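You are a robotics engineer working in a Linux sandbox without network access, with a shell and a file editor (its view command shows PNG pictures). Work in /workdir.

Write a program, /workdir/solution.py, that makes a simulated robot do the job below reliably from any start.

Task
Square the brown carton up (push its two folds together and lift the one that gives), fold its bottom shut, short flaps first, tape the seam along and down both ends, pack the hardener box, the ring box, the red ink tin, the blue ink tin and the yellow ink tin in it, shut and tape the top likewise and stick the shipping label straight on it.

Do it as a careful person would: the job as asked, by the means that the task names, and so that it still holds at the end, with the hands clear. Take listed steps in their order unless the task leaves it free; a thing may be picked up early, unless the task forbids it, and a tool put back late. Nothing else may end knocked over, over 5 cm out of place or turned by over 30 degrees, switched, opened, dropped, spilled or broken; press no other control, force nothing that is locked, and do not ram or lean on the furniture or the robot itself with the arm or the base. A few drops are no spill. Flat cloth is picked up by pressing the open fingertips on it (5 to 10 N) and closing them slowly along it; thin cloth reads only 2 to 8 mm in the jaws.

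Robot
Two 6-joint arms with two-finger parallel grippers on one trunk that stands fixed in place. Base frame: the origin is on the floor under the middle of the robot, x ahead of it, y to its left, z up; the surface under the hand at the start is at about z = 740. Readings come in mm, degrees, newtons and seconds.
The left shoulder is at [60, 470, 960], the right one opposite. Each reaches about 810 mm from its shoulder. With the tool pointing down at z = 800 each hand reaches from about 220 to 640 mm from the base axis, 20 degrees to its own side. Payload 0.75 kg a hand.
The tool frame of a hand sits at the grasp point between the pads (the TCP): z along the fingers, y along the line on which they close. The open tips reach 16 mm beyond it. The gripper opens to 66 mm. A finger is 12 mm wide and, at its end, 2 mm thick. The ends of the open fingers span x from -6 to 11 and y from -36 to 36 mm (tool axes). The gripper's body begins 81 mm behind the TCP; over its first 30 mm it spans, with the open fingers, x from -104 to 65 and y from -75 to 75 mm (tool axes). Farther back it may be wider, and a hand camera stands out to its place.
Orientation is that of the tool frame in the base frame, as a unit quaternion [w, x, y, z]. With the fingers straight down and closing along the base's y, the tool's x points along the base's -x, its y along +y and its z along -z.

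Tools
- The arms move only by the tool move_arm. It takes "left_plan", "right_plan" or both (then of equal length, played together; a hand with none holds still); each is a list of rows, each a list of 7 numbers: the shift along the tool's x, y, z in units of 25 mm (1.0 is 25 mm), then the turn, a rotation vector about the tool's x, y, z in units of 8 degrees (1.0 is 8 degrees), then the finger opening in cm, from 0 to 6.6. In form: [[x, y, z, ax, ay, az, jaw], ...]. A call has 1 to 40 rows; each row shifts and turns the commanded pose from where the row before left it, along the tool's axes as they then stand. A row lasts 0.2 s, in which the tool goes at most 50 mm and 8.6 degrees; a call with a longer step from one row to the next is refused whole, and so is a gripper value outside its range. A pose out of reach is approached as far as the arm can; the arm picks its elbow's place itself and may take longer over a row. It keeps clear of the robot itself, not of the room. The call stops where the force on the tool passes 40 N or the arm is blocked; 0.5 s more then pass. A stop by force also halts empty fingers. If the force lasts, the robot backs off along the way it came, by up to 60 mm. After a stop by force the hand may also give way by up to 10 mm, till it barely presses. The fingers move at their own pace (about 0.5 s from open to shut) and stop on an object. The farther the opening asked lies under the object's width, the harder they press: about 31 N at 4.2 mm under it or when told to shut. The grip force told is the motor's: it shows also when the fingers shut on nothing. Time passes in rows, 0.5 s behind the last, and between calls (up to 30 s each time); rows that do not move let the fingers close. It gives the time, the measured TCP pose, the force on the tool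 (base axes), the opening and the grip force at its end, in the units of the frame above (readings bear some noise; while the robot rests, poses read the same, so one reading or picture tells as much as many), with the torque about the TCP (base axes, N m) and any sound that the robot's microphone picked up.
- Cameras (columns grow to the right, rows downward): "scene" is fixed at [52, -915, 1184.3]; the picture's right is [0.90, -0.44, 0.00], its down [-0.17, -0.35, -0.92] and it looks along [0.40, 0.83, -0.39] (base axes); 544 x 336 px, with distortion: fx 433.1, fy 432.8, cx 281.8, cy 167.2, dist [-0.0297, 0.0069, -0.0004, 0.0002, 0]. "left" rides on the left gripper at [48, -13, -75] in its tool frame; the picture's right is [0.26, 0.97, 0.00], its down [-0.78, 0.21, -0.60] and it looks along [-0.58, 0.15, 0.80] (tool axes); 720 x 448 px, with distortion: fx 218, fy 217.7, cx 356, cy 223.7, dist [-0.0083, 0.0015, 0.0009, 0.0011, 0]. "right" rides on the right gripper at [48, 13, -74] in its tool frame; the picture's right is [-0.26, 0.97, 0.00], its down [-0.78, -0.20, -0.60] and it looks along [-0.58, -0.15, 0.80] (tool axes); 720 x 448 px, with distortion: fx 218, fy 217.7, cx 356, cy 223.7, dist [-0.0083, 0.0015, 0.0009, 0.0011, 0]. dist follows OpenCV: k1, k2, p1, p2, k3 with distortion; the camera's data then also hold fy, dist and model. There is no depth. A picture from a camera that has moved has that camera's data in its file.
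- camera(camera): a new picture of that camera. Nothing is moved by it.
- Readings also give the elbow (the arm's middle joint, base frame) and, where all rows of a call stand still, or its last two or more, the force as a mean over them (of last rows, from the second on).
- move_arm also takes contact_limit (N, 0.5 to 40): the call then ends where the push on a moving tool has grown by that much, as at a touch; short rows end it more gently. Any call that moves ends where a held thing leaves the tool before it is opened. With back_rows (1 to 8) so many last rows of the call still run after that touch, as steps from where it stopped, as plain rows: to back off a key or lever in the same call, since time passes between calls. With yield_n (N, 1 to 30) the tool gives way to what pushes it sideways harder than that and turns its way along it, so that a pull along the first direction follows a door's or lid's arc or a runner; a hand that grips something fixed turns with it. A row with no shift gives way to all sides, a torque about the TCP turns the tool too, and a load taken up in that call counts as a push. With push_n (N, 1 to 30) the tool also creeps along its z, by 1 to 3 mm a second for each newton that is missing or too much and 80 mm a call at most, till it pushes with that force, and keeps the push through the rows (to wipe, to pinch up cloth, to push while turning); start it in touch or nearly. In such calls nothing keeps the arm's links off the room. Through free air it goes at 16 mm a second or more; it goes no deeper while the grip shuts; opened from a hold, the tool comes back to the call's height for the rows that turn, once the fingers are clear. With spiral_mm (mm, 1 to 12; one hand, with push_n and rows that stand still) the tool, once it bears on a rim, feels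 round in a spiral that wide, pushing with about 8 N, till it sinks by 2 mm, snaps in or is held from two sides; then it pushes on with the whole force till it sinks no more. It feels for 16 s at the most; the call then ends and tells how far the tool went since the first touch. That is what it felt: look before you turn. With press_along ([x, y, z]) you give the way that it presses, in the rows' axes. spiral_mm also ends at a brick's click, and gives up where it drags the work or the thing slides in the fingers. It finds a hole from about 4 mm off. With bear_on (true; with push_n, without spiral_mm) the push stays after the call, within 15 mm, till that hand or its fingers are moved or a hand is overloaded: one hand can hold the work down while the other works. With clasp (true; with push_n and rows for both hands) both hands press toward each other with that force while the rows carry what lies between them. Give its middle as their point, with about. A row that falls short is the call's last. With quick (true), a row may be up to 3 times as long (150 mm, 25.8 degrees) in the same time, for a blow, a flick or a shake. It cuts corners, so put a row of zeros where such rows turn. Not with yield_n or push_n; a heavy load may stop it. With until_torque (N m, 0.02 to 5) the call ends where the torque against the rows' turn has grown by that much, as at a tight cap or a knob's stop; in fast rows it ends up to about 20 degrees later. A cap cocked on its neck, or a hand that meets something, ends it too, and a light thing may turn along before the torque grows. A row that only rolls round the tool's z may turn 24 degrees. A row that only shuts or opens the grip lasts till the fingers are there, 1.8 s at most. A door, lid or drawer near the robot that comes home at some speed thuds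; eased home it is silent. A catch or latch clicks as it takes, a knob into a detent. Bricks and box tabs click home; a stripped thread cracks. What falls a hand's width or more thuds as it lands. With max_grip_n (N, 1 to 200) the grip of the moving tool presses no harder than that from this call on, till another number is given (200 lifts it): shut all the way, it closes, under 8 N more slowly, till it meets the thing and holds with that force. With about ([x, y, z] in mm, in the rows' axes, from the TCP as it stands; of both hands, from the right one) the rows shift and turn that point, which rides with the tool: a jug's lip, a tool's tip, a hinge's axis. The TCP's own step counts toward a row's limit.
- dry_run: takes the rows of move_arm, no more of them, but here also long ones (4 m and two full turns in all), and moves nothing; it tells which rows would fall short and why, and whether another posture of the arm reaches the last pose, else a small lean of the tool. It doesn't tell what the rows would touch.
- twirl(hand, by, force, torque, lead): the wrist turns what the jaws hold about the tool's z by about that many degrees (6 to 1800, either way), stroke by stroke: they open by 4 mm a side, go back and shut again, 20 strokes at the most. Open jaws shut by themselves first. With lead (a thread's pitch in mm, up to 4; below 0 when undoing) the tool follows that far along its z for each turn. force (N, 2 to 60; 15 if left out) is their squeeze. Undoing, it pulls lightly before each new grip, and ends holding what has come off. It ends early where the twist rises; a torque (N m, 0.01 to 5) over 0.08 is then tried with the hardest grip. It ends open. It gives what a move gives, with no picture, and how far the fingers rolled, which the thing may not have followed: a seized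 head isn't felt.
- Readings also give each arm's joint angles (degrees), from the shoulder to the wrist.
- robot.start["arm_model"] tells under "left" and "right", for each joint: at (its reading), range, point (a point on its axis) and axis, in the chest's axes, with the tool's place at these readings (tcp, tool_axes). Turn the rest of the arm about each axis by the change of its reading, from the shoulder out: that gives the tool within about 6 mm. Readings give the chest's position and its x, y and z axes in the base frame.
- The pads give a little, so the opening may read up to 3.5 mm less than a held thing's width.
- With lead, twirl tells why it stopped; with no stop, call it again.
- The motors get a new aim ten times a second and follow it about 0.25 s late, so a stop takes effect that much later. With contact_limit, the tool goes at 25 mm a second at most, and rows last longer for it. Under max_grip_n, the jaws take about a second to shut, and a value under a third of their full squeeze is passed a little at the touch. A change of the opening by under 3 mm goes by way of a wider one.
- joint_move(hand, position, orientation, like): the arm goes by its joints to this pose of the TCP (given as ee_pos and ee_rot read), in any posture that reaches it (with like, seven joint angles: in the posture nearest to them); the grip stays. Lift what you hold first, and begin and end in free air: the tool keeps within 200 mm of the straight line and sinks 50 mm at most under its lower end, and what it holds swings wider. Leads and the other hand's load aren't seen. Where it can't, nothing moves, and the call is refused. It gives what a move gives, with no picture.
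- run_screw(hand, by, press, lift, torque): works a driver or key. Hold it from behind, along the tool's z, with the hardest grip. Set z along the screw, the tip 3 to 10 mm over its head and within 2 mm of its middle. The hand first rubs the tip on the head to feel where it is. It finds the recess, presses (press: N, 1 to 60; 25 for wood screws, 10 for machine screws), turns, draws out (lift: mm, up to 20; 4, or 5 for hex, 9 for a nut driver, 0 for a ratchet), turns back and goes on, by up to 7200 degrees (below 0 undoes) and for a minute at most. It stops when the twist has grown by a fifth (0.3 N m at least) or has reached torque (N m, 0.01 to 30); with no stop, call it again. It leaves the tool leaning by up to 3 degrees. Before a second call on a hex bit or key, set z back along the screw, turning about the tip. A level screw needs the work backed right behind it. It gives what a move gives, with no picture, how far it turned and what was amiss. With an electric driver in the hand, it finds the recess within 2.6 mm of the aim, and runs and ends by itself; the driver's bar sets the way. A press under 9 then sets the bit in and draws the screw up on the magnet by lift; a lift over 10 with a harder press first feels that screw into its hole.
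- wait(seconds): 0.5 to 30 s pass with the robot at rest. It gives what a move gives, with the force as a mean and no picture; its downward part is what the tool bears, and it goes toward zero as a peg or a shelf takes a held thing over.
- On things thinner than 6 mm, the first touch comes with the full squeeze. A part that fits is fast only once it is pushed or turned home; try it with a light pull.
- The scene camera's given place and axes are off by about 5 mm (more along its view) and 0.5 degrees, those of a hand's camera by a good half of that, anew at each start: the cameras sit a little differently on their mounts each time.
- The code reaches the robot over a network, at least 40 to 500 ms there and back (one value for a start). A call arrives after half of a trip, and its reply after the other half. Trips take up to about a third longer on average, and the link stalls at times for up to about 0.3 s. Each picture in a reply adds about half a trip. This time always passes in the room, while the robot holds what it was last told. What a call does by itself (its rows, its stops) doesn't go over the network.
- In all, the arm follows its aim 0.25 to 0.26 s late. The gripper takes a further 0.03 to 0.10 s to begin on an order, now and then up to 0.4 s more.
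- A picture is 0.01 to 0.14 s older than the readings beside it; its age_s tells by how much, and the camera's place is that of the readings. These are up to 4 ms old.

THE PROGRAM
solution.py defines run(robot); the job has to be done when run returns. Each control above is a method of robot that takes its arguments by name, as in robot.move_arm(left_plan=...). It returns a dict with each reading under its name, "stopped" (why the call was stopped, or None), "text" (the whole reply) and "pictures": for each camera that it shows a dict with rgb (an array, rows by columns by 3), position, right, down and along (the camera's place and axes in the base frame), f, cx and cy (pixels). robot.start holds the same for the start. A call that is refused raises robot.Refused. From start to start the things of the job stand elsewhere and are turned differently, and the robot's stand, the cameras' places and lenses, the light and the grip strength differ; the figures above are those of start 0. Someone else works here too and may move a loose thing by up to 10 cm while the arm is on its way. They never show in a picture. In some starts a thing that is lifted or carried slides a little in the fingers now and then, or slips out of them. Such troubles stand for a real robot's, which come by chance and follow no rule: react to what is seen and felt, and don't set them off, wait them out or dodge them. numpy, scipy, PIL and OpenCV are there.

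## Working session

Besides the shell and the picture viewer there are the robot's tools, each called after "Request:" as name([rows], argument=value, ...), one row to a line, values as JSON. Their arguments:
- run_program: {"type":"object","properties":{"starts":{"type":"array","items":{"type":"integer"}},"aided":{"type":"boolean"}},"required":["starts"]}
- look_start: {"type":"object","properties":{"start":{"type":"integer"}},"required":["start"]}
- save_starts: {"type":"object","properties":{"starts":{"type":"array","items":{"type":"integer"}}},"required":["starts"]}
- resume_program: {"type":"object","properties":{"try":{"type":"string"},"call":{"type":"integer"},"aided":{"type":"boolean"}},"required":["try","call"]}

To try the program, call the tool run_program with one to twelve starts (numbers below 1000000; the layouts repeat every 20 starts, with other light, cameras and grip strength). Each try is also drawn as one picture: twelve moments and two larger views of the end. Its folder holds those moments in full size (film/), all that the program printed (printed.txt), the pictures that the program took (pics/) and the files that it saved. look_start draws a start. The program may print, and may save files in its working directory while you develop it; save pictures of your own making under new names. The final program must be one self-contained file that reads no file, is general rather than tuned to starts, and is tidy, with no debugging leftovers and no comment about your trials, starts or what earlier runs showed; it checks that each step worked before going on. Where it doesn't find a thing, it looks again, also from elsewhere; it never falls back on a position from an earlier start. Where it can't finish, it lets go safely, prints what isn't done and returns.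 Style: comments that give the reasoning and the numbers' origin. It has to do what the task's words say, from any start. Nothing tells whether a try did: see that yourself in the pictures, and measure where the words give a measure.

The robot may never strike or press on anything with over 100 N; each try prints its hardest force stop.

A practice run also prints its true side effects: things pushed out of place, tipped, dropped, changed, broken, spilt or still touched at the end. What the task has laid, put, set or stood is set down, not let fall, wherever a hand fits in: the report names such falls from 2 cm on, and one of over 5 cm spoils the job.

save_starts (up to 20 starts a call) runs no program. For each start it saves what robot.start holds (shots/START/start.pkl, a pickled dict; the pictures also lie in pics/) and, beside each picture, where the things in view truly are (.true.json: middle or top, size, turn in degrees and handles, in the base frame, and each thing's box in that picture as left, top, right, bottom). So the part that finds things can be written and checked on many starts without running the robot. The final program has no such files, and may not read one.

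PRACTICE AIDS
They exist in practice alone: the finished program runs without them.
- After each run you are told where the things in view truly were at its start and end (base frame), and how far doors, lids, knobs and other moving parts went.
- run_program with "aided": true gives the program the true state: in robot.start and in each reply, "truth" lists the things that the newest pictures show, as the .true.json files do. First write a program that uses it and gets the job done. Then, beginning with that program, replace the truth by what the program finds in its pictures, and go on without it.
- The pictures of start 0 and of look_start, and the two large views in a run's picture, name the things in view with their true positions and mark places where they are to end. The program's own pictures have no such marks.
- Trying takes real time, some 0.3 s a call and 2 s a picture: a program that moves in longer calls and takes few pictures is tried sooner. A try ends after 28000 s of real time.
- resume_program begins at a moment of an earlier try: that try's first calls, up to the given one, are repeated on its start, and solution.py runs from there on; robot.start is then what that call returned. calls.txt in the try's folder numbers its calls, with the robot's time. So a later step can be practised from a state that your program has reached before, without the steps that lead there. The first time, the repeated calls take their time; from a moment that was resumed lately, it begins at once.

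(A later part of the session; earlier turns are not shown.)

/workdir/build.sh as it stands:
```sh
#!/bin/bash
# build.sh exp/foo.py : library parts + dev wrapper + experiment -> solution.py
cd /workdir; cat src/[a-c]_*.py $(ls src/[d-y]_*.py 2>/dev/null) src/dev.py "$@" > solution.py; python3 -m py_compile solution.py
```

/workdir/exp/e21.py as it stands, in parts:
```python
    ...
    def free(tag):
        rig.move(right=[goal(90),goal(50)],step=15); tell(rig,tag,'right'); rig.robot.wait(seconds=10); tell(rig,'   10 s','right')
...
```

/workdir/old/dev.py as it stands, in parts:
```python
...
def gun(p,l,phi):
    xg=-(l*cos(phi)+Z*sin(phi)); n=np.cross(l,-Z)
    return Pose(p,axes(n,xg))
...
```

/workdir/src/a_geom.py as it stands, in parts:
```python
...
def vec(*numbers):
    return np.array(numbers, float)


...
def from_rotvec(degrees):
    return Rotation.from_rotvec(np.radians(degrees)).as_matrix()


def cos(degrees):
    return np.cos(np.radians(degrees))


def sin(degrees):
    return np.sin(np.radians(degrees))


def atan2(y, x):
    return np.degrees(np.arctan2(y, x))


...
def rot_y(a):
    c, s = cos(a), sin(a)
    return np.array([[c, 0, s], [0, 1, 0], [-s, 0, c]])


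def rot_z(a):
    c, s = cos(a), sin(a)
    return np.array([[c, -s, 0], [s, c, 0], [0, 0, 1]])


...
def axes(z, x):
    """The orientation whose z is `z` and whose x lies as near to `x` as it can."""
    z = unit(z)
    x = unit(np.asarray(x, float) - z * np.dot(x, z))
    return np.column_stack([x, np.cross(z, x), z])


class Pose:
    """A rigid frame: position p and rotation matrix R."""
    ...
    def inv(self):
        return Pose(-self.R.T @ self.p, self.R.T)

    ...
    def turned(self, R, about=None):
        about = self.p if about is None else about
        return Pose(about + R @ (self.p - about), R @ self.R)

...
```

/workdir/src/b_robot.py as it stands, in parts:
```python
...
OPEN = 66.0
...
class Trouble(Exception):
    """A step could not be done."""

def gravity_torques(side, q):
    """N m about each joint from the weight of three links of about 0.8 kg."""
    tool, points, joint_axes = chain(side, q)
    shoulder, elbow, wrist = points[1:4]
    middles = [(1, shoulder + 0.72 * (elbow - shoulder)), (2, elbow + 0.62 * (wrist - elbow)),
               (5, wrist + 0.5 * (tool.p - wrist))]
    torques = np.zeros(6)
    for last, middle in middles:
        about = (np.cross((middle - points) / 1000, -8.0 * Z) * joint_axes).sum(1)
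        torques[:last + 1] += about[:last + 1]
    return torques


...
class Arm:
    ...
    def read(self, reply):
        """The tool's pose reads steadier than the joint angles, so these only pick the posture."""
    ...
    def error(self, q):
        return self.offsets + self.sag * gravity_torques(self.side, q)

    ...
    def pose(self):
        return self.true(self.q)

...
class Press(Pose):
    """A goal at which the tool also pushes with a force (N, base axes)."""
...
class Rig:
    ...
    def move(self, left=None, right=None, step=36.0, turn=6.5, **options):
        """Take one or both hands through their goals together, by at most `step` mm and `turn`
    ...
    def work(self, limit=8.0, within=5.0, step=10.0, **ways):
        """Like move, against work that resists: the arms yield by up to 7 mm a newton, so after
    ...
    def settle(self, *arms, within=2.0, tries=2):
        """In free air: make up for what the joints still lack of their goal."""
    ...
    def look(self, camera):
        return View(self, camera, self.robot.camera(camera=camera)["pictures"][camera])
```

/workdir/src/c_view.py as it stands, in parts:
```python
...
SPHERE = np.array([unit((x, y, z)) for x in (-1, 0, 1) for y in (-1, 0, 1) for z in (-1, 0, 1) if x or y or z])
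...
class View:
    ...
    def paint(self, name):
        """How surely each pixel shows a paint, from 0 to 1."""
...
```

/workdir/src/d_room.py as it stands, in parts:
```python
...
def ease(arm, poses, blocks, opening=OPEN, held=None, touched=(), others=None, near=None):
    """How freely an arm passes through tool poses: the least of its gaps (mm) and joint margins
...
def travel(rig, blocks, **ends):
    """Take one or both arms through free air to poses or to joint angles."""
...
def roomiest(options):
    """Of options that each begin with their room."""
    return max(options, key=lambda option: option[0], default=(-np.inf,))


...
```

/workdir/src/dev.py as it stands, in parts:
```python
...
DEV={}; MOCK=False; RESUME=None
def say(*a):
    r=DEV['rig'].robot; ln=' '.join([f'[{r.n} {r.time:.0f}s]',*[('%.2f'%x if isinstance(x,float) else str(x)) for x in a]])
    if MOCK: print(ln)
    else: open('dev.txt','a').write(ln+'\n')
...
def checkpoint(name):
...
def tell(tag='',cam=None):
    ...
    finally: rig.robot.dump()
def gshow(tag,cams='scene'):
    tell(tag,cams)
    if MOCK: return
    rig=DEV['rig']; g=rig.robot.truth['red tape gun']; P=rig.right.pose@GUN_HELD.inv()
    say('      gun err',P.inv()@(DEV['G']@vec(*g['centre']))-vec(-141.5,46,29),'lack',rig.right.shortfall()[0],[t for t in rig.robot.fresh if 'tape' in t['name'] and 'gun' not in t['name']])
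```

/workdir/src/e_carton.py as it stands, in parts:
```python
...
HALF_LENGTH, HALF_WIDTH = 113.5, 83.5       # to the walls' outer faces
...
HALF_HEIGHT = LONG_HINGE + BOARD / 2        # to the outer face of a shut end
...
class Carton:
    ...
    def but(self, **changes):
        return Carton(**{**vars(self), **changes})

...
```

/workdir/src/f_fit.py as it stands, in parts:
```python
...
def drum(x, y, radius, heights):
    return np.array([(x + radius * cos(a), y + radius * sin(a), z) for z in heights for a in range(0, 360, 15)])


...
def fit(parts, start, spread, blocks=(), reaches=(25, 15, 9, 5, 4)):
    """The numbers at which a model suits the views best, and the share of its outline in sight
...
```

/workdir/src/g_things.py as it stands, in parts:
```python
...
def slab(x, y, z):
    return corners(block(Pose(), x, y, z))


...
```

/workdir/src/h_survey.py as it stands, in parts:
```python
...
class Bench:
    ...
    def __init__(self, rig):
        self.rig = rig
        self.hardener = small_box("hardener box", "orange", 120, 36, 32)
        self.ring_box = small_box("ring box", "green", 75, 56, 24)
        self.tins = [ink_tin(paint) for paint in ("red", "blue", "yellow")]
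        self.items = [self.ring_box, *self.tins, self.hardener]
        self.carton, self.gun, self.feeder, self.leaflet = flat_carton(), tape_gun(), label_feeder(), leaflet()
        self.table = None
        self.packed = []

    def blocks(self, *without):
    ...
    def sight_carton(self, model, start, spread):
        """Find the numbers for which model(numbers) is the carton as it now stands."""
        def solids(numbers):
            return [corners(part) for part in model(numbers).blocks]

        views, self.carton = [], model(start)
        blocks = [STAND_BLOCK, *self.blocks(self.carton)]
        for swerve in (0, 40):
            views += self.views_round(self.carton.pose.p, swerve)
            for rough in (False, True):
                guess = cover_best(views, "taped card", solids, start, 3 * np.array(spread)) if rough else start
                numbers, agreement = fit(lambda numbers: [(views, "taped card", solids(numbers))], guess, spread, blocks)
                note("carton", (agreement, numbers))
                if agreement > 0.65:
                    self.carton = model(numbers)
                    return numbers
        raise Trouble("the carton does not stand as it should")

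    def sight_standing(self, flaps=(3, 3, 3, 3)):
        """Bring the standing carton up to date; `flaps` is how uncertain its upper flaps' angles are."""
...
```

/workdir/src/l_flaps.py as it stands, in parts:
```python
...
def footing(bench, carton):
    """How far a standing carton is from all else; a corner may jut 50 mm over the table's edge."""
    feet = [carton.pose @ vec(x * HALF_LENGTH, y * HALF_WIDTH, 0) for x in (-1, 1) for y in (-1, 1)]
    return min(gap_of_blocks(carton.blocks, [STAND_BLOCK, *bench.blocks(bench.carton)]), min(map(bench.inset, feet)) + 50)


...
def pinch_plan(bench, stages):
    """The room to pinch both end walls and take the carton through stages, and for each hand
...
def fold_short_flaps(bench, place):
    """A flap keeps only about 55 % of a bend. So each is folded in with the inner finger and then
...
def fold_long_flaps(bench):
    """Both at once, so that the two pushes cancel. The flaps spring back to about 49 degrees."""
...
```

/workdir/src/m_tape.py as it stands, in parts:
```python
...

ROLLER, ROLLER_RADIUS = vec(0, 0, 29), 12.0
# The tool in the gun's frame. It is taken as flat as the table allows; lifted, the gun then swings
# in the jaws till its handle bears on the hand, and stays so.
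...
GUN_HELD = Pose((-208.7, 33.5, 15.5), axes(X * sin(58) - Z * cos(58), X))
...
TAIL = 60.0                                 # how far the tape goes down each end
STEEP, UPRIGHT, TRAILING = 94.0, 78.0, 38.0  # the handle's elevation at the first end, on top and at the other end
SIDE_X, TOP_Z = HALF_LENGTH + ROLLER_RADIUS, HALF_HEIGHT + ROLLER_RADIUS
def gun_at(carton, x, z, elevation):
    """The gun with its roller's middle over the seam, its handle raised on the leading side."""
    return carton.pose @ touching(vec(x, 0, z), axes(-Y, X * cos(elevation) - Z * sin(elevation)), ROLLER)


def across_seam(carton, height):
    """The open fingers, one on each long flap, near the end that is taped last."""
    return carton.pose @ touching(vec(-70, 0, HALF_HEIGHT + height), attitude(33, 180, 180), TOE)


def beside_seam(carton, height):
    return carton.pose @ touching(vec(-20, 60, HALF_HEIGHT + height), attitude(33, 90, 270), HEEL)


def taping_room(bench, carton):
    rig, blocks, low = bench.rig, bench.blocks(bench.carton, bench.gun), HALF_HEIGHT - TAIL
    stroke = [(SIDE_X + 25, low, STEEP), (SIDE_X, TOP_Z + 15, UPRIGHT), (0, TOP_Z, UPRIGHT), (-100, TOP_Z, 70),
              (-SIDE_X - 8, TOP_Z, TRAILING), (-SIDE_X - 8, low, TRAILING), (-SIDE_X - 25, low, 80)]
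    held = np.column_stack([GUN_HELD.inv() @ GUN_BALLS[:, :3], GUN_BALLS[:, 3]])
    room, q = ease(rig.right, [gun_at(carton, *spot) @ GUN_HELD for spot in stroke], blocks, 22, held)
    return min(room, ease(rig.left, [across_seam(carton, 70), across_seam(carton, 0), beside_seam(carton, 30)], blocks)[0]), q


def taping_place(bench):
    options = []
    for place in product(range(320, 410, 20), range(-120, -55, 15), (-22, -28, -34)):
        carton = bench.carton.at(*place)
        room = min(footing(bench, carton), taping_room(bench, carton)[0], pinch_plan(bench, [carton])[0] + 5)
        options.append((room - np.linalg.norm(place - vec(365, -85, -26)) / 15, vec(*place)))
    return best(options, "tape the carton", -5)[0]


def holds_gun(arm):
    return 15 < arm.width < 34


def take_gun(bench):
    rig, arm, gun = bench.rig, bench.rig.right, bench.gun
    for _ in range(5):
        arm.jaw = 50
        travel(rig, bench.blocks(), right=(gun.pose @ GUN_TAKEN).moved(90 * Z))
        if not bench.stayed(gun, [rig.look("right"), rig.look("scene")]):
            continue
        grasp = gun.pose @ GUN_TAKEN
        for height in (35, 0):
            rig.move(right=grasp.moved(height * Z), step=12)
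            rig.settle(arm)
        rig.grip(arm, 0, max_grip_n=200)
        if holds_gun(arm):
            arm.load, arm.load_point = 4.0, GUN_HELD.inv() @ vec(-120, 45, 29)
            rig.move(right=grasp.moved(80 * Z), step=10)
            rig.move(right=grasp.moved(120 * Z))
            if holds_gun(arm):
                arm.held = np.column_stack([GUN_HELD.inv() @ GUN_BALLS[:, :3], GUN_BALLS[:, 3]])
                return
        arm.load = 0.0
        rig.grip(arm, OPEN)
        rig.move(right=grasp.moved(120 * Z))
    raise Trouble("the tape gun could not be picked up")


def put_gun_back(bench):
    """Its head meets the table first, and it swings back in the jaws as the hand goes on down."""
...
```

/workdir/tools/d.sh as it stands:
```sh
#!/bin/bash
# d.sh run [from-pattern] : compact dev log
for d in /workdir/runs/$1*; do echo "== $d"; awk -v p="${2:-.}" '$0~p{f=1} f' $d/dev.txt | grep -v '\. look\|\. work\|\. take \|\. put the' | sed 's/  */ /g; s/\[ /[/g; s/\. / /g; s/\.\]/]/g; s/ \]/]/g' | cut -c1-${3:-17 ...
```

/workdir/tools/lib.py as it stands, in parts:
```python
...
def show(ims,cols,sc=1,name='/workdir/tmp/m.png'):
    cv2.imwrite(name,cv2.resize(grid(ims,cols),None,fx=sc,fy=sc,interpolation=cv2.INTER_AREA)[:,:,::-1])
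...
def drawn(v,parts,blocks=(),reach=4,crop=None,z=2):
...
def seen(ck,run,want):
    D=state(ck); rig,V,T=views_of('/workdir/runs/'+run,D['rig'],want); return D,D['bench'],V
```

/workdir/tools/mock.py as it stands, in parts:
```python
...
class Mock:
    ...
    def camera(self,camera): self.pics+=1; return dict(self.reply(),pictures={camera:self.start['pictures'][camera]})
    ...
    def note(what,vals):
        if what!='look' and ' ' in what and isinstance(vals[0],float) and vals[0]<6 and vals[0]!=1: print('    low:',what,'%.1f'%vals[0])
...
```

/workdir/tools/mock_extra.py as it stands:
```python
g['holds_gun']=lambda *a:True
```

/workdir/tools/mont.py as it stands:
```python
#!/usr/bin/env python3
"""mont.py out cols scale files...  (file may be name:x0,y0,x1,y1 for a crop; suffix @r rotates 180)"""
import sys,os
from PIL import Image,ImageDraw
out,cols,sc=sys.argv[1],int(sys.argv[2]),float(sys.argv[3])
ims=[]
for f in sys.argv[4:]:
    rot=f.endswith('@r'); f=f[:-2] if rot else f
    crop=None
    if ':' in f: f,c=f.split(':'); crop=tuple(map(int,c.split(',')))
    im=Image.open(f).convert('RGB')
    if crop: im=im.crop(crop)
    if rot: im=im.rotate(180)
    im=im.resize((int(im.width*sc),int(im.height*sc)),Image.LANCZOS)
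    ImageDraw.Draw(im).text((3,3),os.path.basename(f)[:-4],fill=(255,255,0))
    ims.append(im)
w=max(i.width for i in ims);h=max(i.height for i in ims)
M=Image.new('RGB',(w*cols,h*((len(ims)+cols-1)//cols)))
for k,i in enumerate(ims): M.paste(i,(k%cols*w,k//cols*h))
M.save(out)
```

```bash
cd /workdir; sed -i 's/if agreement > 0.65:/if agreement > 0.62:/' src/h_survey.py; cat > exp/p5.py <<'E'

RESUME='048_start14/ck_stood.pkl'
def main(bench):
    place=DEV['place']
    fold_short_flaps(bench,place); bench.sight_standing((15,15,5,5)); checkpoint('short')
    fold_long_flaps(bench); bench.sight_standing((1,1,15,15)); checkpoint('long')
    take_gun(bench); gshow('gun','scene right'); checkpoint('gun')
E
./build.sh exp/p5.py; python3 tools/mock.py -q 14; sed -n 64,110p src/g_things.py
```

```text
14 mock: robot time 65 s, 30 calls, 8 pics, cpu 1.2 s
        """Its pose anywhere in an area of the table, and how well that agrees with the views."""
        paint, solids = self.looks[0]
        height = np.mean([solid[:, 2].max() if np.ptp(solid[:, 2]) < 50 else solid[:, 2].mean() for solid in solids])
        place, _ = Plan(views, paint, TABLE + height, blocks=blocks, **area).match(solids, self.yaws, rim=12)
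        return self.fitted(views, on_table(*place), blocks, reaches=(15, 9, 5, 4))


def flat_carton():
    return Thing("carton", [("card", FLAT)], [((-110, 270), (-130.5, 130.5), (0, 12.3))], range(-180, 0, 3))


def small_box(name, paint, length, width, height):
    extents = (-length / 2, length / 2), (-width / 2, width / 2), (0, height)
    return Thing(name, [(paint, [slab(*extents)])], [extents], range(-90, 90, 6))


def ink_tin(paint):
    """51 mm across and 40 high; its lid is coloured out to a radius of 22.5."""
    return Thing(f"{paint} ink tin", [(paint, [drum(0, 0, 22.5, [40])])], [((-25.5, 25.5), (-25.5, 25.5), (0, 40))])


def tape_gun():
    """Lying on its side, with the roller over the origin and the handle toward -x."""
    red = [drum(-105.5, 59, 35.5, [55]), slab((-292, -162), (23, 45), (14, 44))]
    body = [((-160, -51), (5, 113), (0, 58)), ((-292, -160), (23, 65), (0, 46)), ((-60, 12), (-12, 40), (0, 56))]
    return Thing("tape gun", [("red", red)], body, range(-180, 180, 5))


def label_feeder():
    """The origin lies under the label's middle; the label's free end points along -y."""
    deck = [slab((-59, -38), (-27, 79), (75, 75)), slab((38, 59), (-27, 79), (75, 75)), slab((-59, 59), (57, 79), (75, 75))]
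    return Thing("label feeder", [("dark", deck), ("light", [slab((-38, 38), (-57, 57), (75, 75))])],
                 [((-60, 60), (-33, 85), (0, 75)), ((-38, 38), (-57, -33), (73, 77))], range(-180, 180, 5))


def leaflet():
    """A card that leans back by 28 degrees from the origin, known by its two lowest pictures."""
    face = Pose(R=rot_y(-62))
    pictures = [face @ slab((13, 80), (-148, -56), (0, 0)),
                face @ [(87, 115, 0), (67, 54, 0), (41, 54, 0), (14, 85, 0), (36, 146, 0), (62, 146, 0)]]
    steps = [((z * 0.53, 193), (-210, 210), (z, z + 53)) for z in range(0, 265, 53)]
    return Thing("leaflet", [("taped card", pictures)], steps, range(-30, 31, 4))
```

Request:
resume_program(try="048_start14", call=124, aided=true)

```text
start 14: the program ran to its end; ended at 277 s after 60 calls; force stops 0; side effects: sp gun is still touched; picture: runs/049_start14/film.png
truly, at the start (base frame, mm): brown carton middle [430.0, -120.0, 742.0], turned -90.0 degrees; hardener box middle [532.0, 246.0, 756.0], turned 84.0 degrees; brown carton inside top [385.0, -120.0, 823.0], turned -90.0 degrees; ring box middle [452.0, 120.0, 752.0], turned -109.0 degrees; ink tin middle [364.0, 134.0, 760.0], turned 41.0 degrees; ink tin middle [356.0, 317.0, 760.0], turned -73.0 degrees; ink tin middle [320.0, 224.0, 760.0], turned -2.0 degrees; shipping label middle [570.0, 110.0, 815.0], turned -90.0 degrees; brown carton left bottom flap middle [343.0, -90.0, 748.0], turned to 0.0 degrees (shut 90.0, open 0.0); brown carton front bottom flap middle [339.0, -120.0, 742.0], turned to 0.0 degrees (shut 90.0, open 0.0); brown carton left wall middle [430.0, -90.0, 748.0], turned to 2.0 degrees (shut 90.0, open 0.0); brown carton back bottom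 flap middle [339.0, -280.0, 751.0], turned to 0.0 degrees (shut 90.0, open 0.0); label feeder middle [596.0, 110.0, 777.0], turned -90.0 degrees; brown carton left top flap middle [517.0, -90.0, 748.0], turned to 0.0 degrees (shut 90.0, open 0.0); brown carton back wall middle [430.0, -280.0, 751.0], turned to 178.0 degrees (shut 90.0, open 0.0); brown carton front top flap middle [521.0, -120.0, 742.0], turned to 0.0 degrees (shut 90.0, open 0.0)
truly, at the end (base frame, mm): brown carton middle [340.0, -150.0, 871.0], turned -30.0 degrees; hardener box middle [532.0, 246.0, 756.0], turned 84.0 degrees; shipping label middle [570.0, 110.0, 815.0], turned -90.0 degrees; red tape gun middle [462.0, -530.0, 881.0], turned 10.0 degrees; brown carton back bottom flap middle [404.0, -33.0, 949.0], turned to 48.6 degrees (shut 90.0, open 0.0); brown carton left bottom flap middle [318.0, -42.0, 916.0], turned to 92.5 degrees (shut 90.0, open 0.0); brown carton left wall middle [283.0, -23.0, 871.0], turned to 90.8 degrees (shut 90.0, open 0.0); brown carton front bottom flap middle [355.0, -123.0, 949.0], turned to 47.9 degrees (shut 90.0, open 0.0); brown carton back wall middle [419.0, -6.0, 871.0], turned to 89.2 degrees (shut 90.0, open 0.0); brown carton right bottom flap middle [441.0, -114.0, 915.0], turned to 94.4 degrees (shut 90.0, open 0.0); brown carton left top flap middle [283.0, -23.0, 784.0], turned to -0.0 degrees (shut 90.0, open 0.0); brown carton back top flap middle [419.0, -7.0, 780.0], turned to 1.4 degrees (shut 90.0, open 0.0); brown carton right wall middle [477.0, -133.0, 871.0], turned to 90.8 degrees (shut 90.0, open 0.0); brown carton front top flap middle [340.0, -149.0, 780.0], turned to 0.6 degrees (shut 90.0, open 0.0); brown carton right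 top flap middle [477.0, -133.0, 784.0], turned to -0.0 degrees (shut 90.0, open 0.0)
truly, parts that move: brown carton left bottom flap turns from 90 (shut) to 0 (open) degrees: 0 at the start, 0 to 162.1 on the way, 92.5 at the end; brown carton front bottom flap turns from 90 (shut) to 0 (open) degrees: 0 at the start, -0.1 to 89.2 on the way, 47.9 at the end; brown carton left wall turns from 90 (shut) to 0 (open) degrees: 2 at the start, 2 to 135 on the way, 90.8 at the end; brown carton back bottom flap turns from 90 (shut) to 0 (open) degrees: 0 at the start, 0 to 90.3 on the way, 48.6 at the end; brown carton left top flap turns from 90 (shut) to 0 (open) degrees: 0 at the start, 0 to 0 on the way, -0 at the end; brown carton back wall turns from 90 (shut) to 0 (open) degrees: 178 at the start, 45 to 178 on the way, 89.2 at the end; brown carton front top flap turns from 90 (shut) to 0 (open) degrees: 0 at the start, -0.3 to 4.6 on the way, 0.6 at the end; brown carton right bottom flap turns from 90 (shut) to 0 (open) degrees: -0 at the start, -0 to 160.3 on the way, 94.4 at the end
```

```bash
cd /workdir; tools/d.sh 049_start14 '' 190
```

```text
== /workdir/runs/049_start14
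[124 200s]  fold the short flaps 20.25
[130 212s] in: L err[1.7 1.1 3.5] F[0 1 4] w65 R err[3 -1.2 4.6] F[2 0 3] w66 | C[349 -79 871] y-73.6 W 88/88 B 121 120 0 0? T 0 -0 -0? 1?
[132 215s] stopped: stopped in row 3 (right hand): the held thing left the tool; the commanded pose is now the measured one
[134 217s] stopped: stopped in row 1 (left hand): the held thing left the tool; the commanded pose is now the measured one
[137 217s] pinched: L err[0 0 0] F[4 -8 -1] w17 R err[0 0 0] F[4 6 -1] w14 | C[347 -79 876] y-72.6 W 90/90 B 161 160 0 0 T 0 -0 1 0
[139 221s] carried: L err[6.2 -2.3 14.6] F[0 2 3] w29 R err[1.6 3.2 7.1] F[-5 -2 -1] w15 | C[385 -76 872] y-29.6 W 91/91 B 137 157 0 0 T -0 -0 1 0
[144 229s]  carton 0.76 [385 -76 -30 1 91 90 -0 -1]
[144 229s] seen: L err[-4.6 5.5 8.7] F[-0 0 2] w66 R err[0.1 -4.3 5.5] F[4 1 1] w66 | C[385 -76 871] y-29.8 W 90/90 B 93 95 -0 0 T -0 -0 1 0
[145 230s] CHECKPOINT short wall=27
[145 230s]  fold the long flaps 17.00
[164 252s] shut: L err[-4.8 -1.8 -1.9] F[-4 -1 4] w0 R err[0.3 0.4 -1.5] F[2 1 5] w0 | C[380 -79 871] y-29.2 W 92/92 B 93 94 89 90 T -0 -0 3 1
[169 261s]  carton 0.78 [383 -78 -29 1 90 90 49 46]
[169 261s] seen: L err[0.1 2.9 1.2] F[2 -4 2] w0 R err[-1.1 -0.6 2.6] F[0 1 -1] w0 | C[383 -78 871] y-29.0 W 91/91 B 92 94 48 49 T -0 -0 1 1
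[170 262s] CHECKPOINT long wall=55
[173 266s]  tape gun 0.79 [1.5 -4.8 0]
[183 276s] gun: L err[-1.2 3.4 0.5] F[1 -2 0] w0 R err[0.7 -1.1 -0.9] F[-1 0 -8] w22 | C[383 -78 871] y-29.0 W 91/91 B 92 94 48 49 T -0 -0 1 1
[183 276s] gun err [-6.1 0.1 6.9] lack [-0.8 1.1 0.8] []
[184 277s] CHECKPOINT gun wall=69
```

```bash
cd /workdir; ls runs/036_start4/*.png runs/035_start4/*.png | tr '\n' ' '; python3 tools/mont.py tmp/m.png 2 0.95 runs/049_start14/c183_right.png runs/049_start14/c172_right.png runs/049_start14/c182_scene.png $(ls runs/035_start4/c*_right.png | tail -1)
```

```text
runs/035_start4/c204_right.png runs/035_start4/c212_scene.png runs/035_start4/c213_left.png runs/035_start4/c214_right.png runs/035_start4/c219_scene.png runs/035_start4/c220_left.png runs/035_start4/c223_scene.png runs/035_start4/c225_scene.png runs/035_start4/c227_scene.png runs/035_start4/c229_scene.png runs/035_start4/c230_left.png runs/035_start4/c231_right.png runs/035_start4/film.png runs/036_start4/c227_scene.png runs/036_start4/c231_scene.png runs/036_start4/c235_scene.png runs/036_start4/c239_scene.png runs/036_start4/c242_scene.png runs/036_start4/c244_scene.png runs/036_start4/film.png 
```

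View /workdir/tmp/m.png

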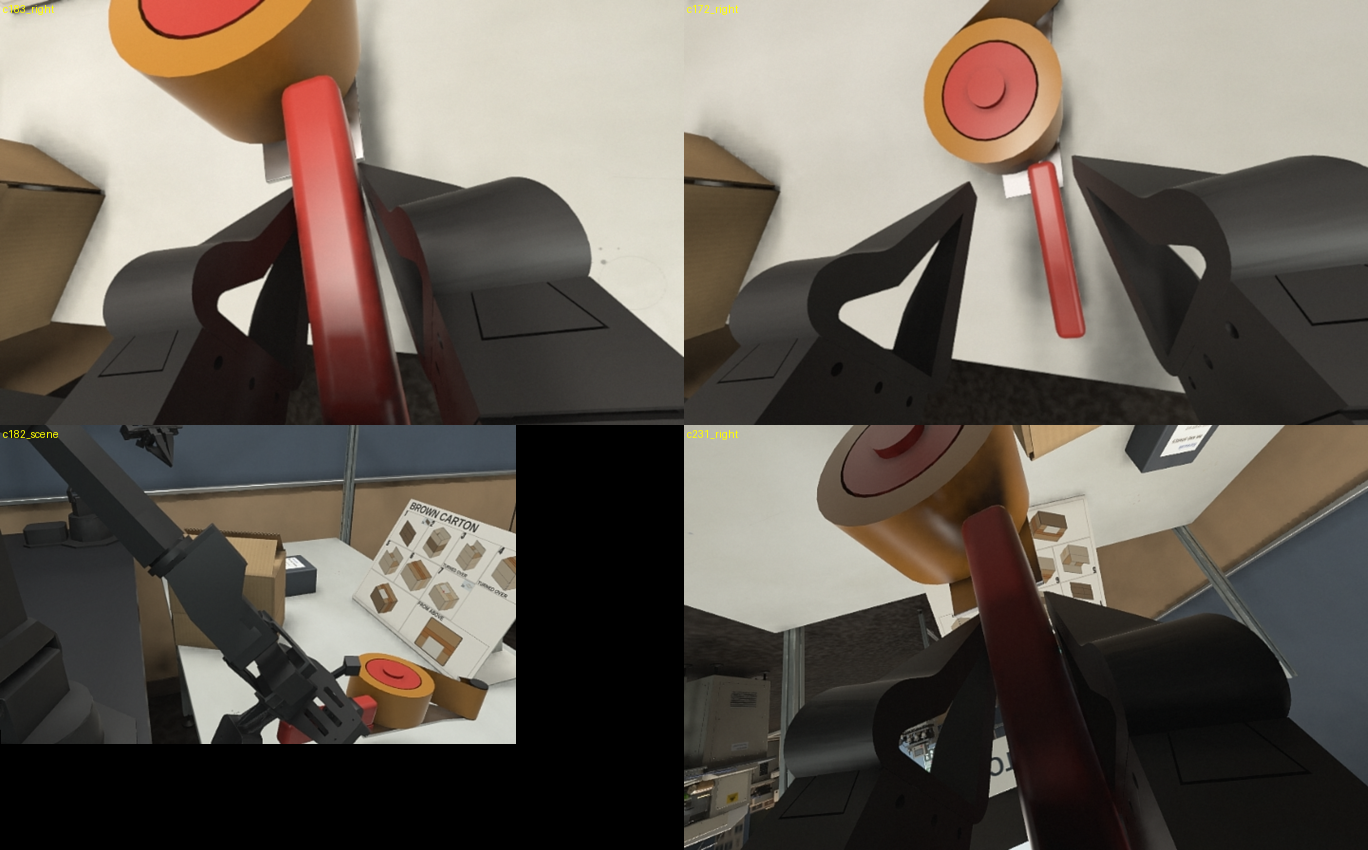

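```bash
cd /workdir; cat > tmp/t22.py <<'E'
exec(open('tools/lib.py').read())
D,b,V=seen('049_start14/ck_gun.pkl','049_start14',[172,173,182,183])
r=V[3]; r.free[:]=1
g=[t for t in r.truth if 'gun' in t['name']][0]; print(g)
true=D['G']@vec(*g['centre'])
def rounded(x0,x1,y0,y1,z0,z1,rad):
    return np.vstack([c+rad*SPHERE for c in slab((x0+rad,x1-rad),(y0+rad,y1-rad),(z0+rad,z1-rad))])
def model(m):
    hub=[drum(-105.5,59,m[0],[m[1]]),rounded(-255,m[2],m[3],m[4],m[5],m[6],m[7])]
    return hub,[drum(-105.5,59,m[8],[m[9],m[10]])]
m0=vec(35.5,55,-162,23,45,14,44,4,54,5,53)
def parts(n):
    H=r.tool@Pose(n[:3],from_rotvec(n[3:6]))@GUN_HELD.inv(); red,roll=model(n[9:]); P=b.gun.pose@Pose([*n[6:8],0],rot_z(n[8]))
    red2=[red[0],rounded(-292,*n[11:17])]
    return [([r],'red',[H@s for s in red]),([r,V[2]],'tape',[H@s for s in roll]),([V[2]],'red',[H@red[0]]),(V[:2],'red',[P@s for s in red2]),(V[:2],'tape',[P@s for s in roll])]
n,a=fit(parts,np.r_[np.zeros(9),m0],[8,1,8,1,8,1,3,3,2]+[2]*11,reaches=(9,5,4,3,3))
print(n,a)
H=r.tool@Pose(n[:3],from_rotvec(n[3:6]))@GUN_HELD.inv(); print(H.inv()@true, 'roller shift',(r.tool@GUN_HELD.inv()).inv()@(H@ROLLER)-ROLLER)
g0=[t for t in V[0].truth if 'gun' in t['name']][0]; print((b.gun.pose@Pose([*n[6:8],0],rot_z(n[8]))).inv()@(D['G']@vec(*g0['centre'])))
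P=parts(n)
show([drawn(r,[p[1:] for p in P[:2]],z=1),drawn(V[0],[p[1:] for p in P[3:]],z=1),np.uint8(255*r.paint('red')),np.uint8(255*r.paint('tape'))],2,0.9)
E
python3 tmp/t22.py
```

```text
{'name': 'red tape gun', 'centre': [462.0, -529.0, 880.0], 'size': [307.0, 125.0, 58.0], 'yaw': 10.0, 'tilt': 10, 'foot_top_z': [825.0, 935.0], 'handles': [[374.0, -563.0, 896.0]]}
[  -4.8   -1.    -0.8   -0.1    8.8   -0.4    0.9    1.1    0.1   36.8   55.4 -162.2   22.6   44.4   14.5   43.9    4.    54.6    5.2   55.7] 0.6818181818181818
[-141.4   46.7   29.3] roller shift [-7.7  1.8 28.4]
[-141.4   47.7   29. ]
```

View /workdir/tmp/m.png

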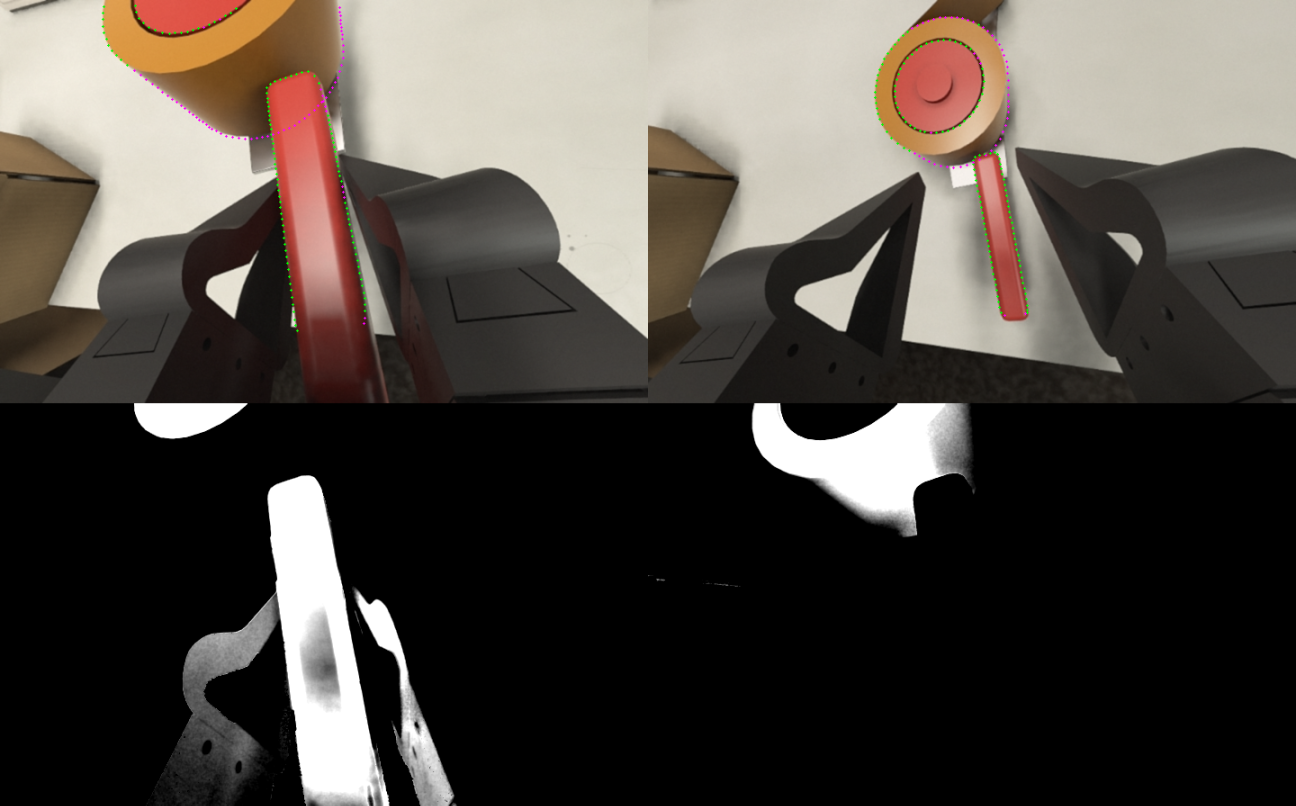

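```bash
cd /workdir; python3 - <<'E'
p='src/m_tape.py'; s=open(p).read()
a=s.index('# The tool in the gun'); b=s.index('TAIL =')
s=s[:a]+'''# The tool in the gun's frame, taken as flat as the table allows. Lifted, the gun then swings in
# the jaws by up to 20 degrees, at which its handle bears on the hand.
GUN_TAKEN = Pose((-203, 33.5, 22), axes(X * sin(38) - Z * cos(38), X))
GUN_SWUNG = [GUN_TAKEN.turned(rot_y(-swing), GUN_TAKEN @ (12 * Z)) for swing in (2, 11, 20)]
GUN_BALLS = np.array([(0, 0, 15, 14), (0, 0, 43, 14), (-35, 15, 19, 25), (-105.5, 59, 29, 60)]
                     + [(x, 34, 29, 20) for x in (-185, -215, -245, -278)], float)
# What the hand's camera sees of its red parts: the hub, and the handle's front with its rounded edges.
GUN_CLOSE = [drum(-105.5, 59, 36.5, [55.3]),
             np.vstack([corner + 4 * SPHERE for corner in slab((-250, -166), (26.6, 40.4), (18.4, 40))])]
'''+s[b:]
a=s.index('def taping_room'); b=s.index('def taping_place')
s=s[:a]+'''def gun_balls(grip):
    return np.column_stack([grip.inv() @ GUN_BALLS[:, :3], GUN_BALLS[:, 3]])


def taping_room(bench, carton, grip):
    rig, blocks, low = bench.rig, bench.blocks(bench.carton, bench.gun), HALF_HEIGHT - TAIL
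    stroke = [(SIDE_X + 30, low, STEEP), (SIDE_X, TOP_Z + 15, UPRIGHT), (0, TOP_Z, UPRIGHT), (-100, TOP_Z, 70),
              (-SIDE_X - 8, TOP_Z, TRAILING), (-SIDE_X - 8, low, TRAILING), (-SIDE_X - 25, low, 80)]
    room, q = ease(rig.right, [gun_at(carton, *spot) @ grip for spot in stroke], blocks, 22, gun_balls(grip))
    return min(room, ease(rig.left, [across_seam(carton, 70), across_seam(carton, 0), beside_seam(carton, 30)], blocks)[0]), q


'''+s[b:]
s=s.replace("room = min(footing(bench, carton), taping_room(bench, carton)[0], pinch_plan(bench, [carton])[0] + 5)",
"room = min(footing(bench, carton), pinch_plan(bench, [carton])[0] + 5,\n                   *(taping_room(bench, carton, grip)[0] for grip in GUN_SWUNG[::2]))")
s=s.replace('''def take_gun(bench):''','''def sight_gun(bench, guesses=None):
    """Find where the gun sits in the jaws."""
    arm = bench.rig.right
    if not holds_gun(arm):
        raise Slipped(bench.gun)
    view = bench.rig.look("right")
    view.free[:] = 1
    options = []
    for guess in guesses or [bench.gun_grip]:
        def in_hand(numbers):
            return Pose(numbers[:3], from_rotvec(numbers[3:])) @ guess.inv()

        numbers, agreement = fit(lambda numbers: [([view], "red", [view.tool @ in_hand(numbers) @ s for s in GUN_CLOSE])],
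                                 np.zeros(6), [8, 0.7, 8, 0.7, 6, 0.7], reaches=(12, 7, 4, 3))
        options.append((agreement, in_hand(numbers).inv()))
    agreement, grip = roomiest(options)
    note("gun in hand", (agreement, grip.p, atan2(grip.R[0, 2], -grip.R[2, 2]), grip.inv() @ ROLLER))
    if agreement < 0.55 and not guesses:
        return sight_gun(bench, GUN_SWUNG)
    bench.gun_grip, arm.held = grip, gun_balls(grip)
    arm.touch_point, arm.load_point = grip.inv() @ ROLLER, grip.inv() @ GUN_WEIGHT


def take_gun(bench):''')
s=s.replace("arm.load, arm.load_point = 4.0, GUN_HELD.inv() @ vec(-120, 45, 29)","arm.load, arm.load_point = 4.0, GUN_TAKEN.inv() @ GUN_WEIGHT")
s=s.replace('''                arm.held = np.column_stack([GUN_HELD.inv() @ GUN_BALLS[:, :3], GUN_BALLS[:, 3]])
                return
''','''                return sight_gun(bench, GUN_SWUNG)
''')
s=s.replace("ROLLER, ROLLER_RADIUS = vec(0, 0, 29), 12.0\n","ROLLER, ROLLER_RADIUS = vec(0, 0, 30), 12.0\nGUN_WEIGHT = vec(-120, 45, 29)              # where its 4 N act\n")
s+='''

def hold_down(rig, pose, heights):
    """The left hand comes down on pose(height), harder and harder."""
    rig.work(left=[Press(pose(height), -push * Z) for height, push in heights])


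def tape_seam(bench):
    """The tape sticks only where the roller presses it with about 5 N. The roller would catch on
    the flaps' cut ends, so it goes round both edges in the air, which draws the tape tight over them."""
    rig, carton, left, right = bench.rig, bench.carton, bench.rig.left, bench.rig.right
    low, inner = HALF_HEIGHT - TAIL, HALF_LENGTH - 13

    def roll(*spots, step=6):
        stopped = rig.move(right=[Press(gun_at(carton, x, z, elevation) @ bench.gun_grip, carton.pose.R @ (push + 0 * X))
                                  for x, z, elevation, push in spots], step=step, turn=3)
        gshow(str(np.round(spots[-1][:3])))
        if stopped:
            raise Trouble(f"the tape gun was stopped ({stopped})")

    left.jaw = OPEN
    q = taping_room(bench, carton, bench.gun_grip)[1]
    travel(rig, bench.blocks(bench.gun), left=across_seam(carton, 85), right=q - right.error(q))
    rig.settle(left)
    hold_down(rig, lambda height: across_seam(carton, height), ((50, 0), (35, 2), (18, 7), (0, 15)))
    sight_gun(bench)
    roll((SIDE_X + 8, low, STEEP, 0))
    rig.settle(right)
    checkpoint("held")
    roll((SIDE_X, low, STEEP, -3 * X), (SIDE_X, low, STEEP, -9 * X), (SIDE_X, HALF_HEIGHT - 10, STEEP, -9 * X))
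    roll((SIDE_X + 2, HALF_HEIGHT - 5, STEEP, 0), (SIDE_X + 2, TOP_Z + 12, STEEP, 0), (inner, TOP_Z + 12, UPRIGHT, 0))
    sight_gun(bench)
    roll((inner, TOP_Z + 6, UPRIGHT, 0))
    rig.settle(right)
    roll((inner, TOP_Z, UPRIGHT, -10 * Z), (15, TOP_Z, UPRIGHT, -10 * Z))
    rig.move(left=[across_seam(carton, 0), across_seam(carton, 25), beside_seam(carton, 25)], step=15)
    hold_down(rig, lambda height: beside_seam(carton, height), ((10, 0), (0, 15)))
    sight_gun(bench)
    checkpoint("half")
    roll((-inner, TOP_Z, 66, -10 * Z))
    roll((-inner - 3, TOP_Z + 8, 66, 0), (-SIDE_X - 8, TOP_Z + 6, TRAILING, 0))
    sight_gun(bench)
    roll((-SIDE_X - 6, HALF_HEIGHT - 12, TRAILING, 0))
    rig.settle(right)
    checkpoint("edge")
    roll((-SIDE_X, HALF_HEIGHT - 12, TRAILING, 8 * X), (-SIDE_X, low, TRAILING, 8 * X))
    checkpoint("low")
    roll((-SIDE_X - 5, low - 3, TRAILING, 0), (-SIDE_X - 22, low - 25, 88, 0))
    roll((-SIDE_X - 13, low - 27, 88, 2 * X))
    roll((-SIDE_X - 50, low - 20, 80, 0), (-SIDE_X - 50, TOP_Z + 30, 80, 0), step=15)
    rig.move(left=[beside_seam(carton, 0), beside_seam(carton, 60)], step=15)
    bench.carton = carton.but(upper=[90] * 4)
'''
open(p,'w').write(s)
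p='src/b_robot.py'; s=open(p).read()
s=s.replace('''def gravity_torques''','''class Slipped(Trouble):
    """A thing has left the hand."""

    def __init__(self, thing):
        super().__init__(f"the {thing.name} slipped out of the hand")


def gravity_torques''')
open(p,'w').write(s)
p='src/h_survey.py'; s=open(p).read()
s=s.replace("        self.table = None\n","        self.table = None\n        self.gun_grip = None                # the tool in the held gun's frame\n")
open(p,'w').write(s)
p='src/dev.py'; s=open(p).read()
a=s.index('def gshow')
s=s[:a]+'''def gshow(tag,cams='scene'):
    tell(tag,cams)
    if MOCK: return
    rig=DEV['rig']; b=DEV['bench']; g=rig.robot.truth.get('red tape gun'); P=rig.right.pose@b.gun_grip.inv()
    say('      roller',b.carton.pose.inv()@(P@ROLLER),'gun err',g and P.inv()@(DEV['G']@vec(*g['centre']))-vec(-141.5,47,29),[t for t in rig.robot.fresh if 'tape' in t['name'] and 'gun' not in t['name']] or '')
'''
open(p,'w').write(s)
E
cat > exp/p5.py <<'E'

RESUME='049_start14/ck_gun.pkl'
def main(bench):
    sight_gun(bench,GUN_SWUNG)
    for g in GUN_SWUNG: note('room',taping_room(bench,bench.carton,g))
    tape_seam(bench); tell('taped','left scene'); checkpoint('taped')
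    put_gun_back(bench); bench.sight_standing(); checkpoint('back')
E
cat > tools/mock_extra.py <<'E'
g['holds_gun']=lambda *a:True
class _V: free=np.zeros(3)
Rig.look=lambda rig,c: rig.robot.camera(camera=c) and _V()
E
./build.sh exp/p5.py; python3 tools/mock.py 14 | grep -v work
```

```text
[185 0s]  . gun in hand 1.00 [-203.3   33.5   21.7] 40.00 [161.1  33.5 124.4]
[185 0s]  . room 22.90 [ 20.  22.  73.  42.  53. -55.]
[185 0s]  . room 22.90 [ 22.  26.  62.  30.  63. -44.]
[185 0s]  . room 22.90 [ 24.  33.  47.  22.  77. -36.]
[191 13s]  . gun in hand 1.00 [-203.3   33.5   21.7] 40.00 [161.1  33.5 124.4]
[192 15s] CHECKPOINT held wall=0
[195 23s]  . gun in hand 1.00 [-203.3   33.5   21.7] 40.00 [161.1  33.5 124.4]
[201 36s]  . gun in hand 1.00 [-203.3   33.5   21.7] 40.00 [161.1  33.5 124.4]
[202 37s] CHECKPOINT half wall=0
[205 49s]  . gun in hand 1.00 [-203.3   33.5   21.7] 40.00 [161.1  33.5 124.4]
[206 51s] CHECKPOINT edge wall=0
[207 54s] CHECKPOINT low wall=0
[211 67s] CHECKPOINT taped wall=0
[219 85s]  . tape gun 1.00 [0. 0. 0.]
[219 85s]  . look 18.91 [ 57. -12. 102.   2.  50.  -4.]
[219 85s]  . look 19.40 [11. -7. 96. 39. 84. 99.]
[223 90s]  . carton 1.00 [383. -78. -29.   1.  90.  90.  90.  90.]
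[224 91s] CHECKPOINT back wall=1
14 mock: robot time 91 s, 30 calls, 10 pics, cpu 0.9 s
```

Request:
resume_program(try="049_start14", call=184, aided=true)

```text
start 14: the program ran to its end; ended at 376 s after 63 calls; force stops 0; side effects: none; picture: runs/050_start14/film.png
truly, at the start (base frame, mm): brown carton middle [430.0, -120.0, 742.0], turned -90.0 degrees; hardener box middle [532.0, 246.0, 756.0], turned 84.0 degrees; brown carton inside top [385.0, -120.0, 823.0], turned -90.0 degrees; ring box middle [452.0, 120.0, 752.0], turned -109.0 degrees; ink tin middle [364.0, 134.0, 760.0], turned 41.0 degrees; ink tin middle [356.0, 317.0, 760.0], turned -73.0 degrees; ink tin middle [320.0, 224.0, 760.0], turned -2.0 degrees; shipping label middle [570.0, 110.0, 815.0], turned -90.0 degrees; brown carton left bottom flap middle [343.0, -90.0, 748.0], turned to 0.0 degrees (shut 90.0, open 0.0); brown carton front bottom flap middle [339.0, -120.0, 742.0], turned to 0.0 degrees (shut 90.0, open 0.0); brown carton left wall middle [430.0, -90.0, 748.0], turned to 2.0 degrees (shut 90.0, open 0.0); brown carton back bottom flap middle [339.0, -280.0, 751.0], turned to 0.0 degrees (shut 90.0, open 0.0); label feeder middle [596.0, 110.0, 777.0], turned -90.0 degrees; brown carton left top flap middle [517.0, -90.0, 748.0], turned to 0.0 degrees (shut 90.0, open 0.0); brown carton back wall middle [430.0, -280.0, 751.0], turned to 178.0 degrees (shut 90.0, open 0.0); brown carton front top flap middle [521.0, -120.0, 742.0], turned to 0.0 degrees (shut 90.0, open 0.0)
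truly, at the end (base frame, mm): brown carton middle [339.0, -152.0, 871.0], turned -30.0 degrees; hardener box middle [532.0, 246.0, 756.0], turned 84.0 degrees; brown carton inside top [380.0, -81.0, 916.0], turned -30.0 degrees; ink tin middle [432.0, 233.0, 760.0], turned 41.0 degrees; ink tin middle [356.0, 317.0, 760.0], turned -73.0 degrees; ink tin middle [320.0, 224.0, 760.0], turned -2.0 degrees; shipping label middle [570.0, 110.0, 815.0], turned -90.0 degrees; brown carton left bottom flap middle [317.0, -45.0, 915.0], turned to 94.3 degrees (shut 90.0, open 0.0); brown carton front bottom flap middle [360.0, -117.0, 922.0], turned to 90.4 degrees (shut 90.0, open 0.0); brown carton back bottom flap middle [398.0, -44.0, 922.0], turned to 90.5 degrees (shut 90.0, open 0.0); brown carton left wall middle [282.0, -25.0, 871.0], turned to 90.6 degrees (shut 90.0, open 0.0); brown carton right bottom flap middle [441.0, -116.0, 915.0], turned to 94.3 degrees (shut 90.0, open 0.0); brown carton back wall middle [419.0, -9.0, 871.0], turned to 89.4 degrees (shut 90.0, open 0.0); brown carton right wall middle [476.0, -136.0, 871.0], turned to 90.6 degrees (shut 90.0, open 0.0); brown carton left top flap middle [282.0, -25.0, 784.0], turned to -0.0 degrees (shut 90.0, open 0.0); brown carton back top flap middle [419.0, -9.0, 780.0], turned to -0.7 degrees (shut 90.0, open 0.0)
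truly, parts that move: brown carton left bottom flap turns from 90 (shut) to 0 (open) degrees: 0 at the start, 0 to 162.1 on the way, 94.3 at the end; brown carton front bottom flap turns from 90 (shut) to 0 (open) degrees: 0 at the start, -0.1 to 90.5 on the way, 90.4 at the end; brown carton left wall turns from 90 (shut) to 0 (open) degrees: 2 at the start, 2 to 92.3 on the way, 90.6 at the end; brown carton back bottom flap turns from 90 (shut) to 0 (open) degrees: 0 at the start, 0 to 90.5 on the way, 90.5 at the end; brown carton left top flap turns from 90 (shut) to 0 (open) degrees: 0 at the start, 0 to 0 on the way, -0 at the end; brown carton back wall turns from 90 (shut) to 0 (open) degrees: 178 at the start, 87.7 to 178 on the way, 89.4 at the end; brown carton front top flap turns from 90 (shut) to 0 (open) degrees: 0 at the start, -0.3 to 4.6 on the way, 1.8 at the end; brown carton right bottom flap turns from 90 (shut) to 0 (open) degrees: 0 at the start, 0 to 160.3 on the way, 94.3 at the end
```

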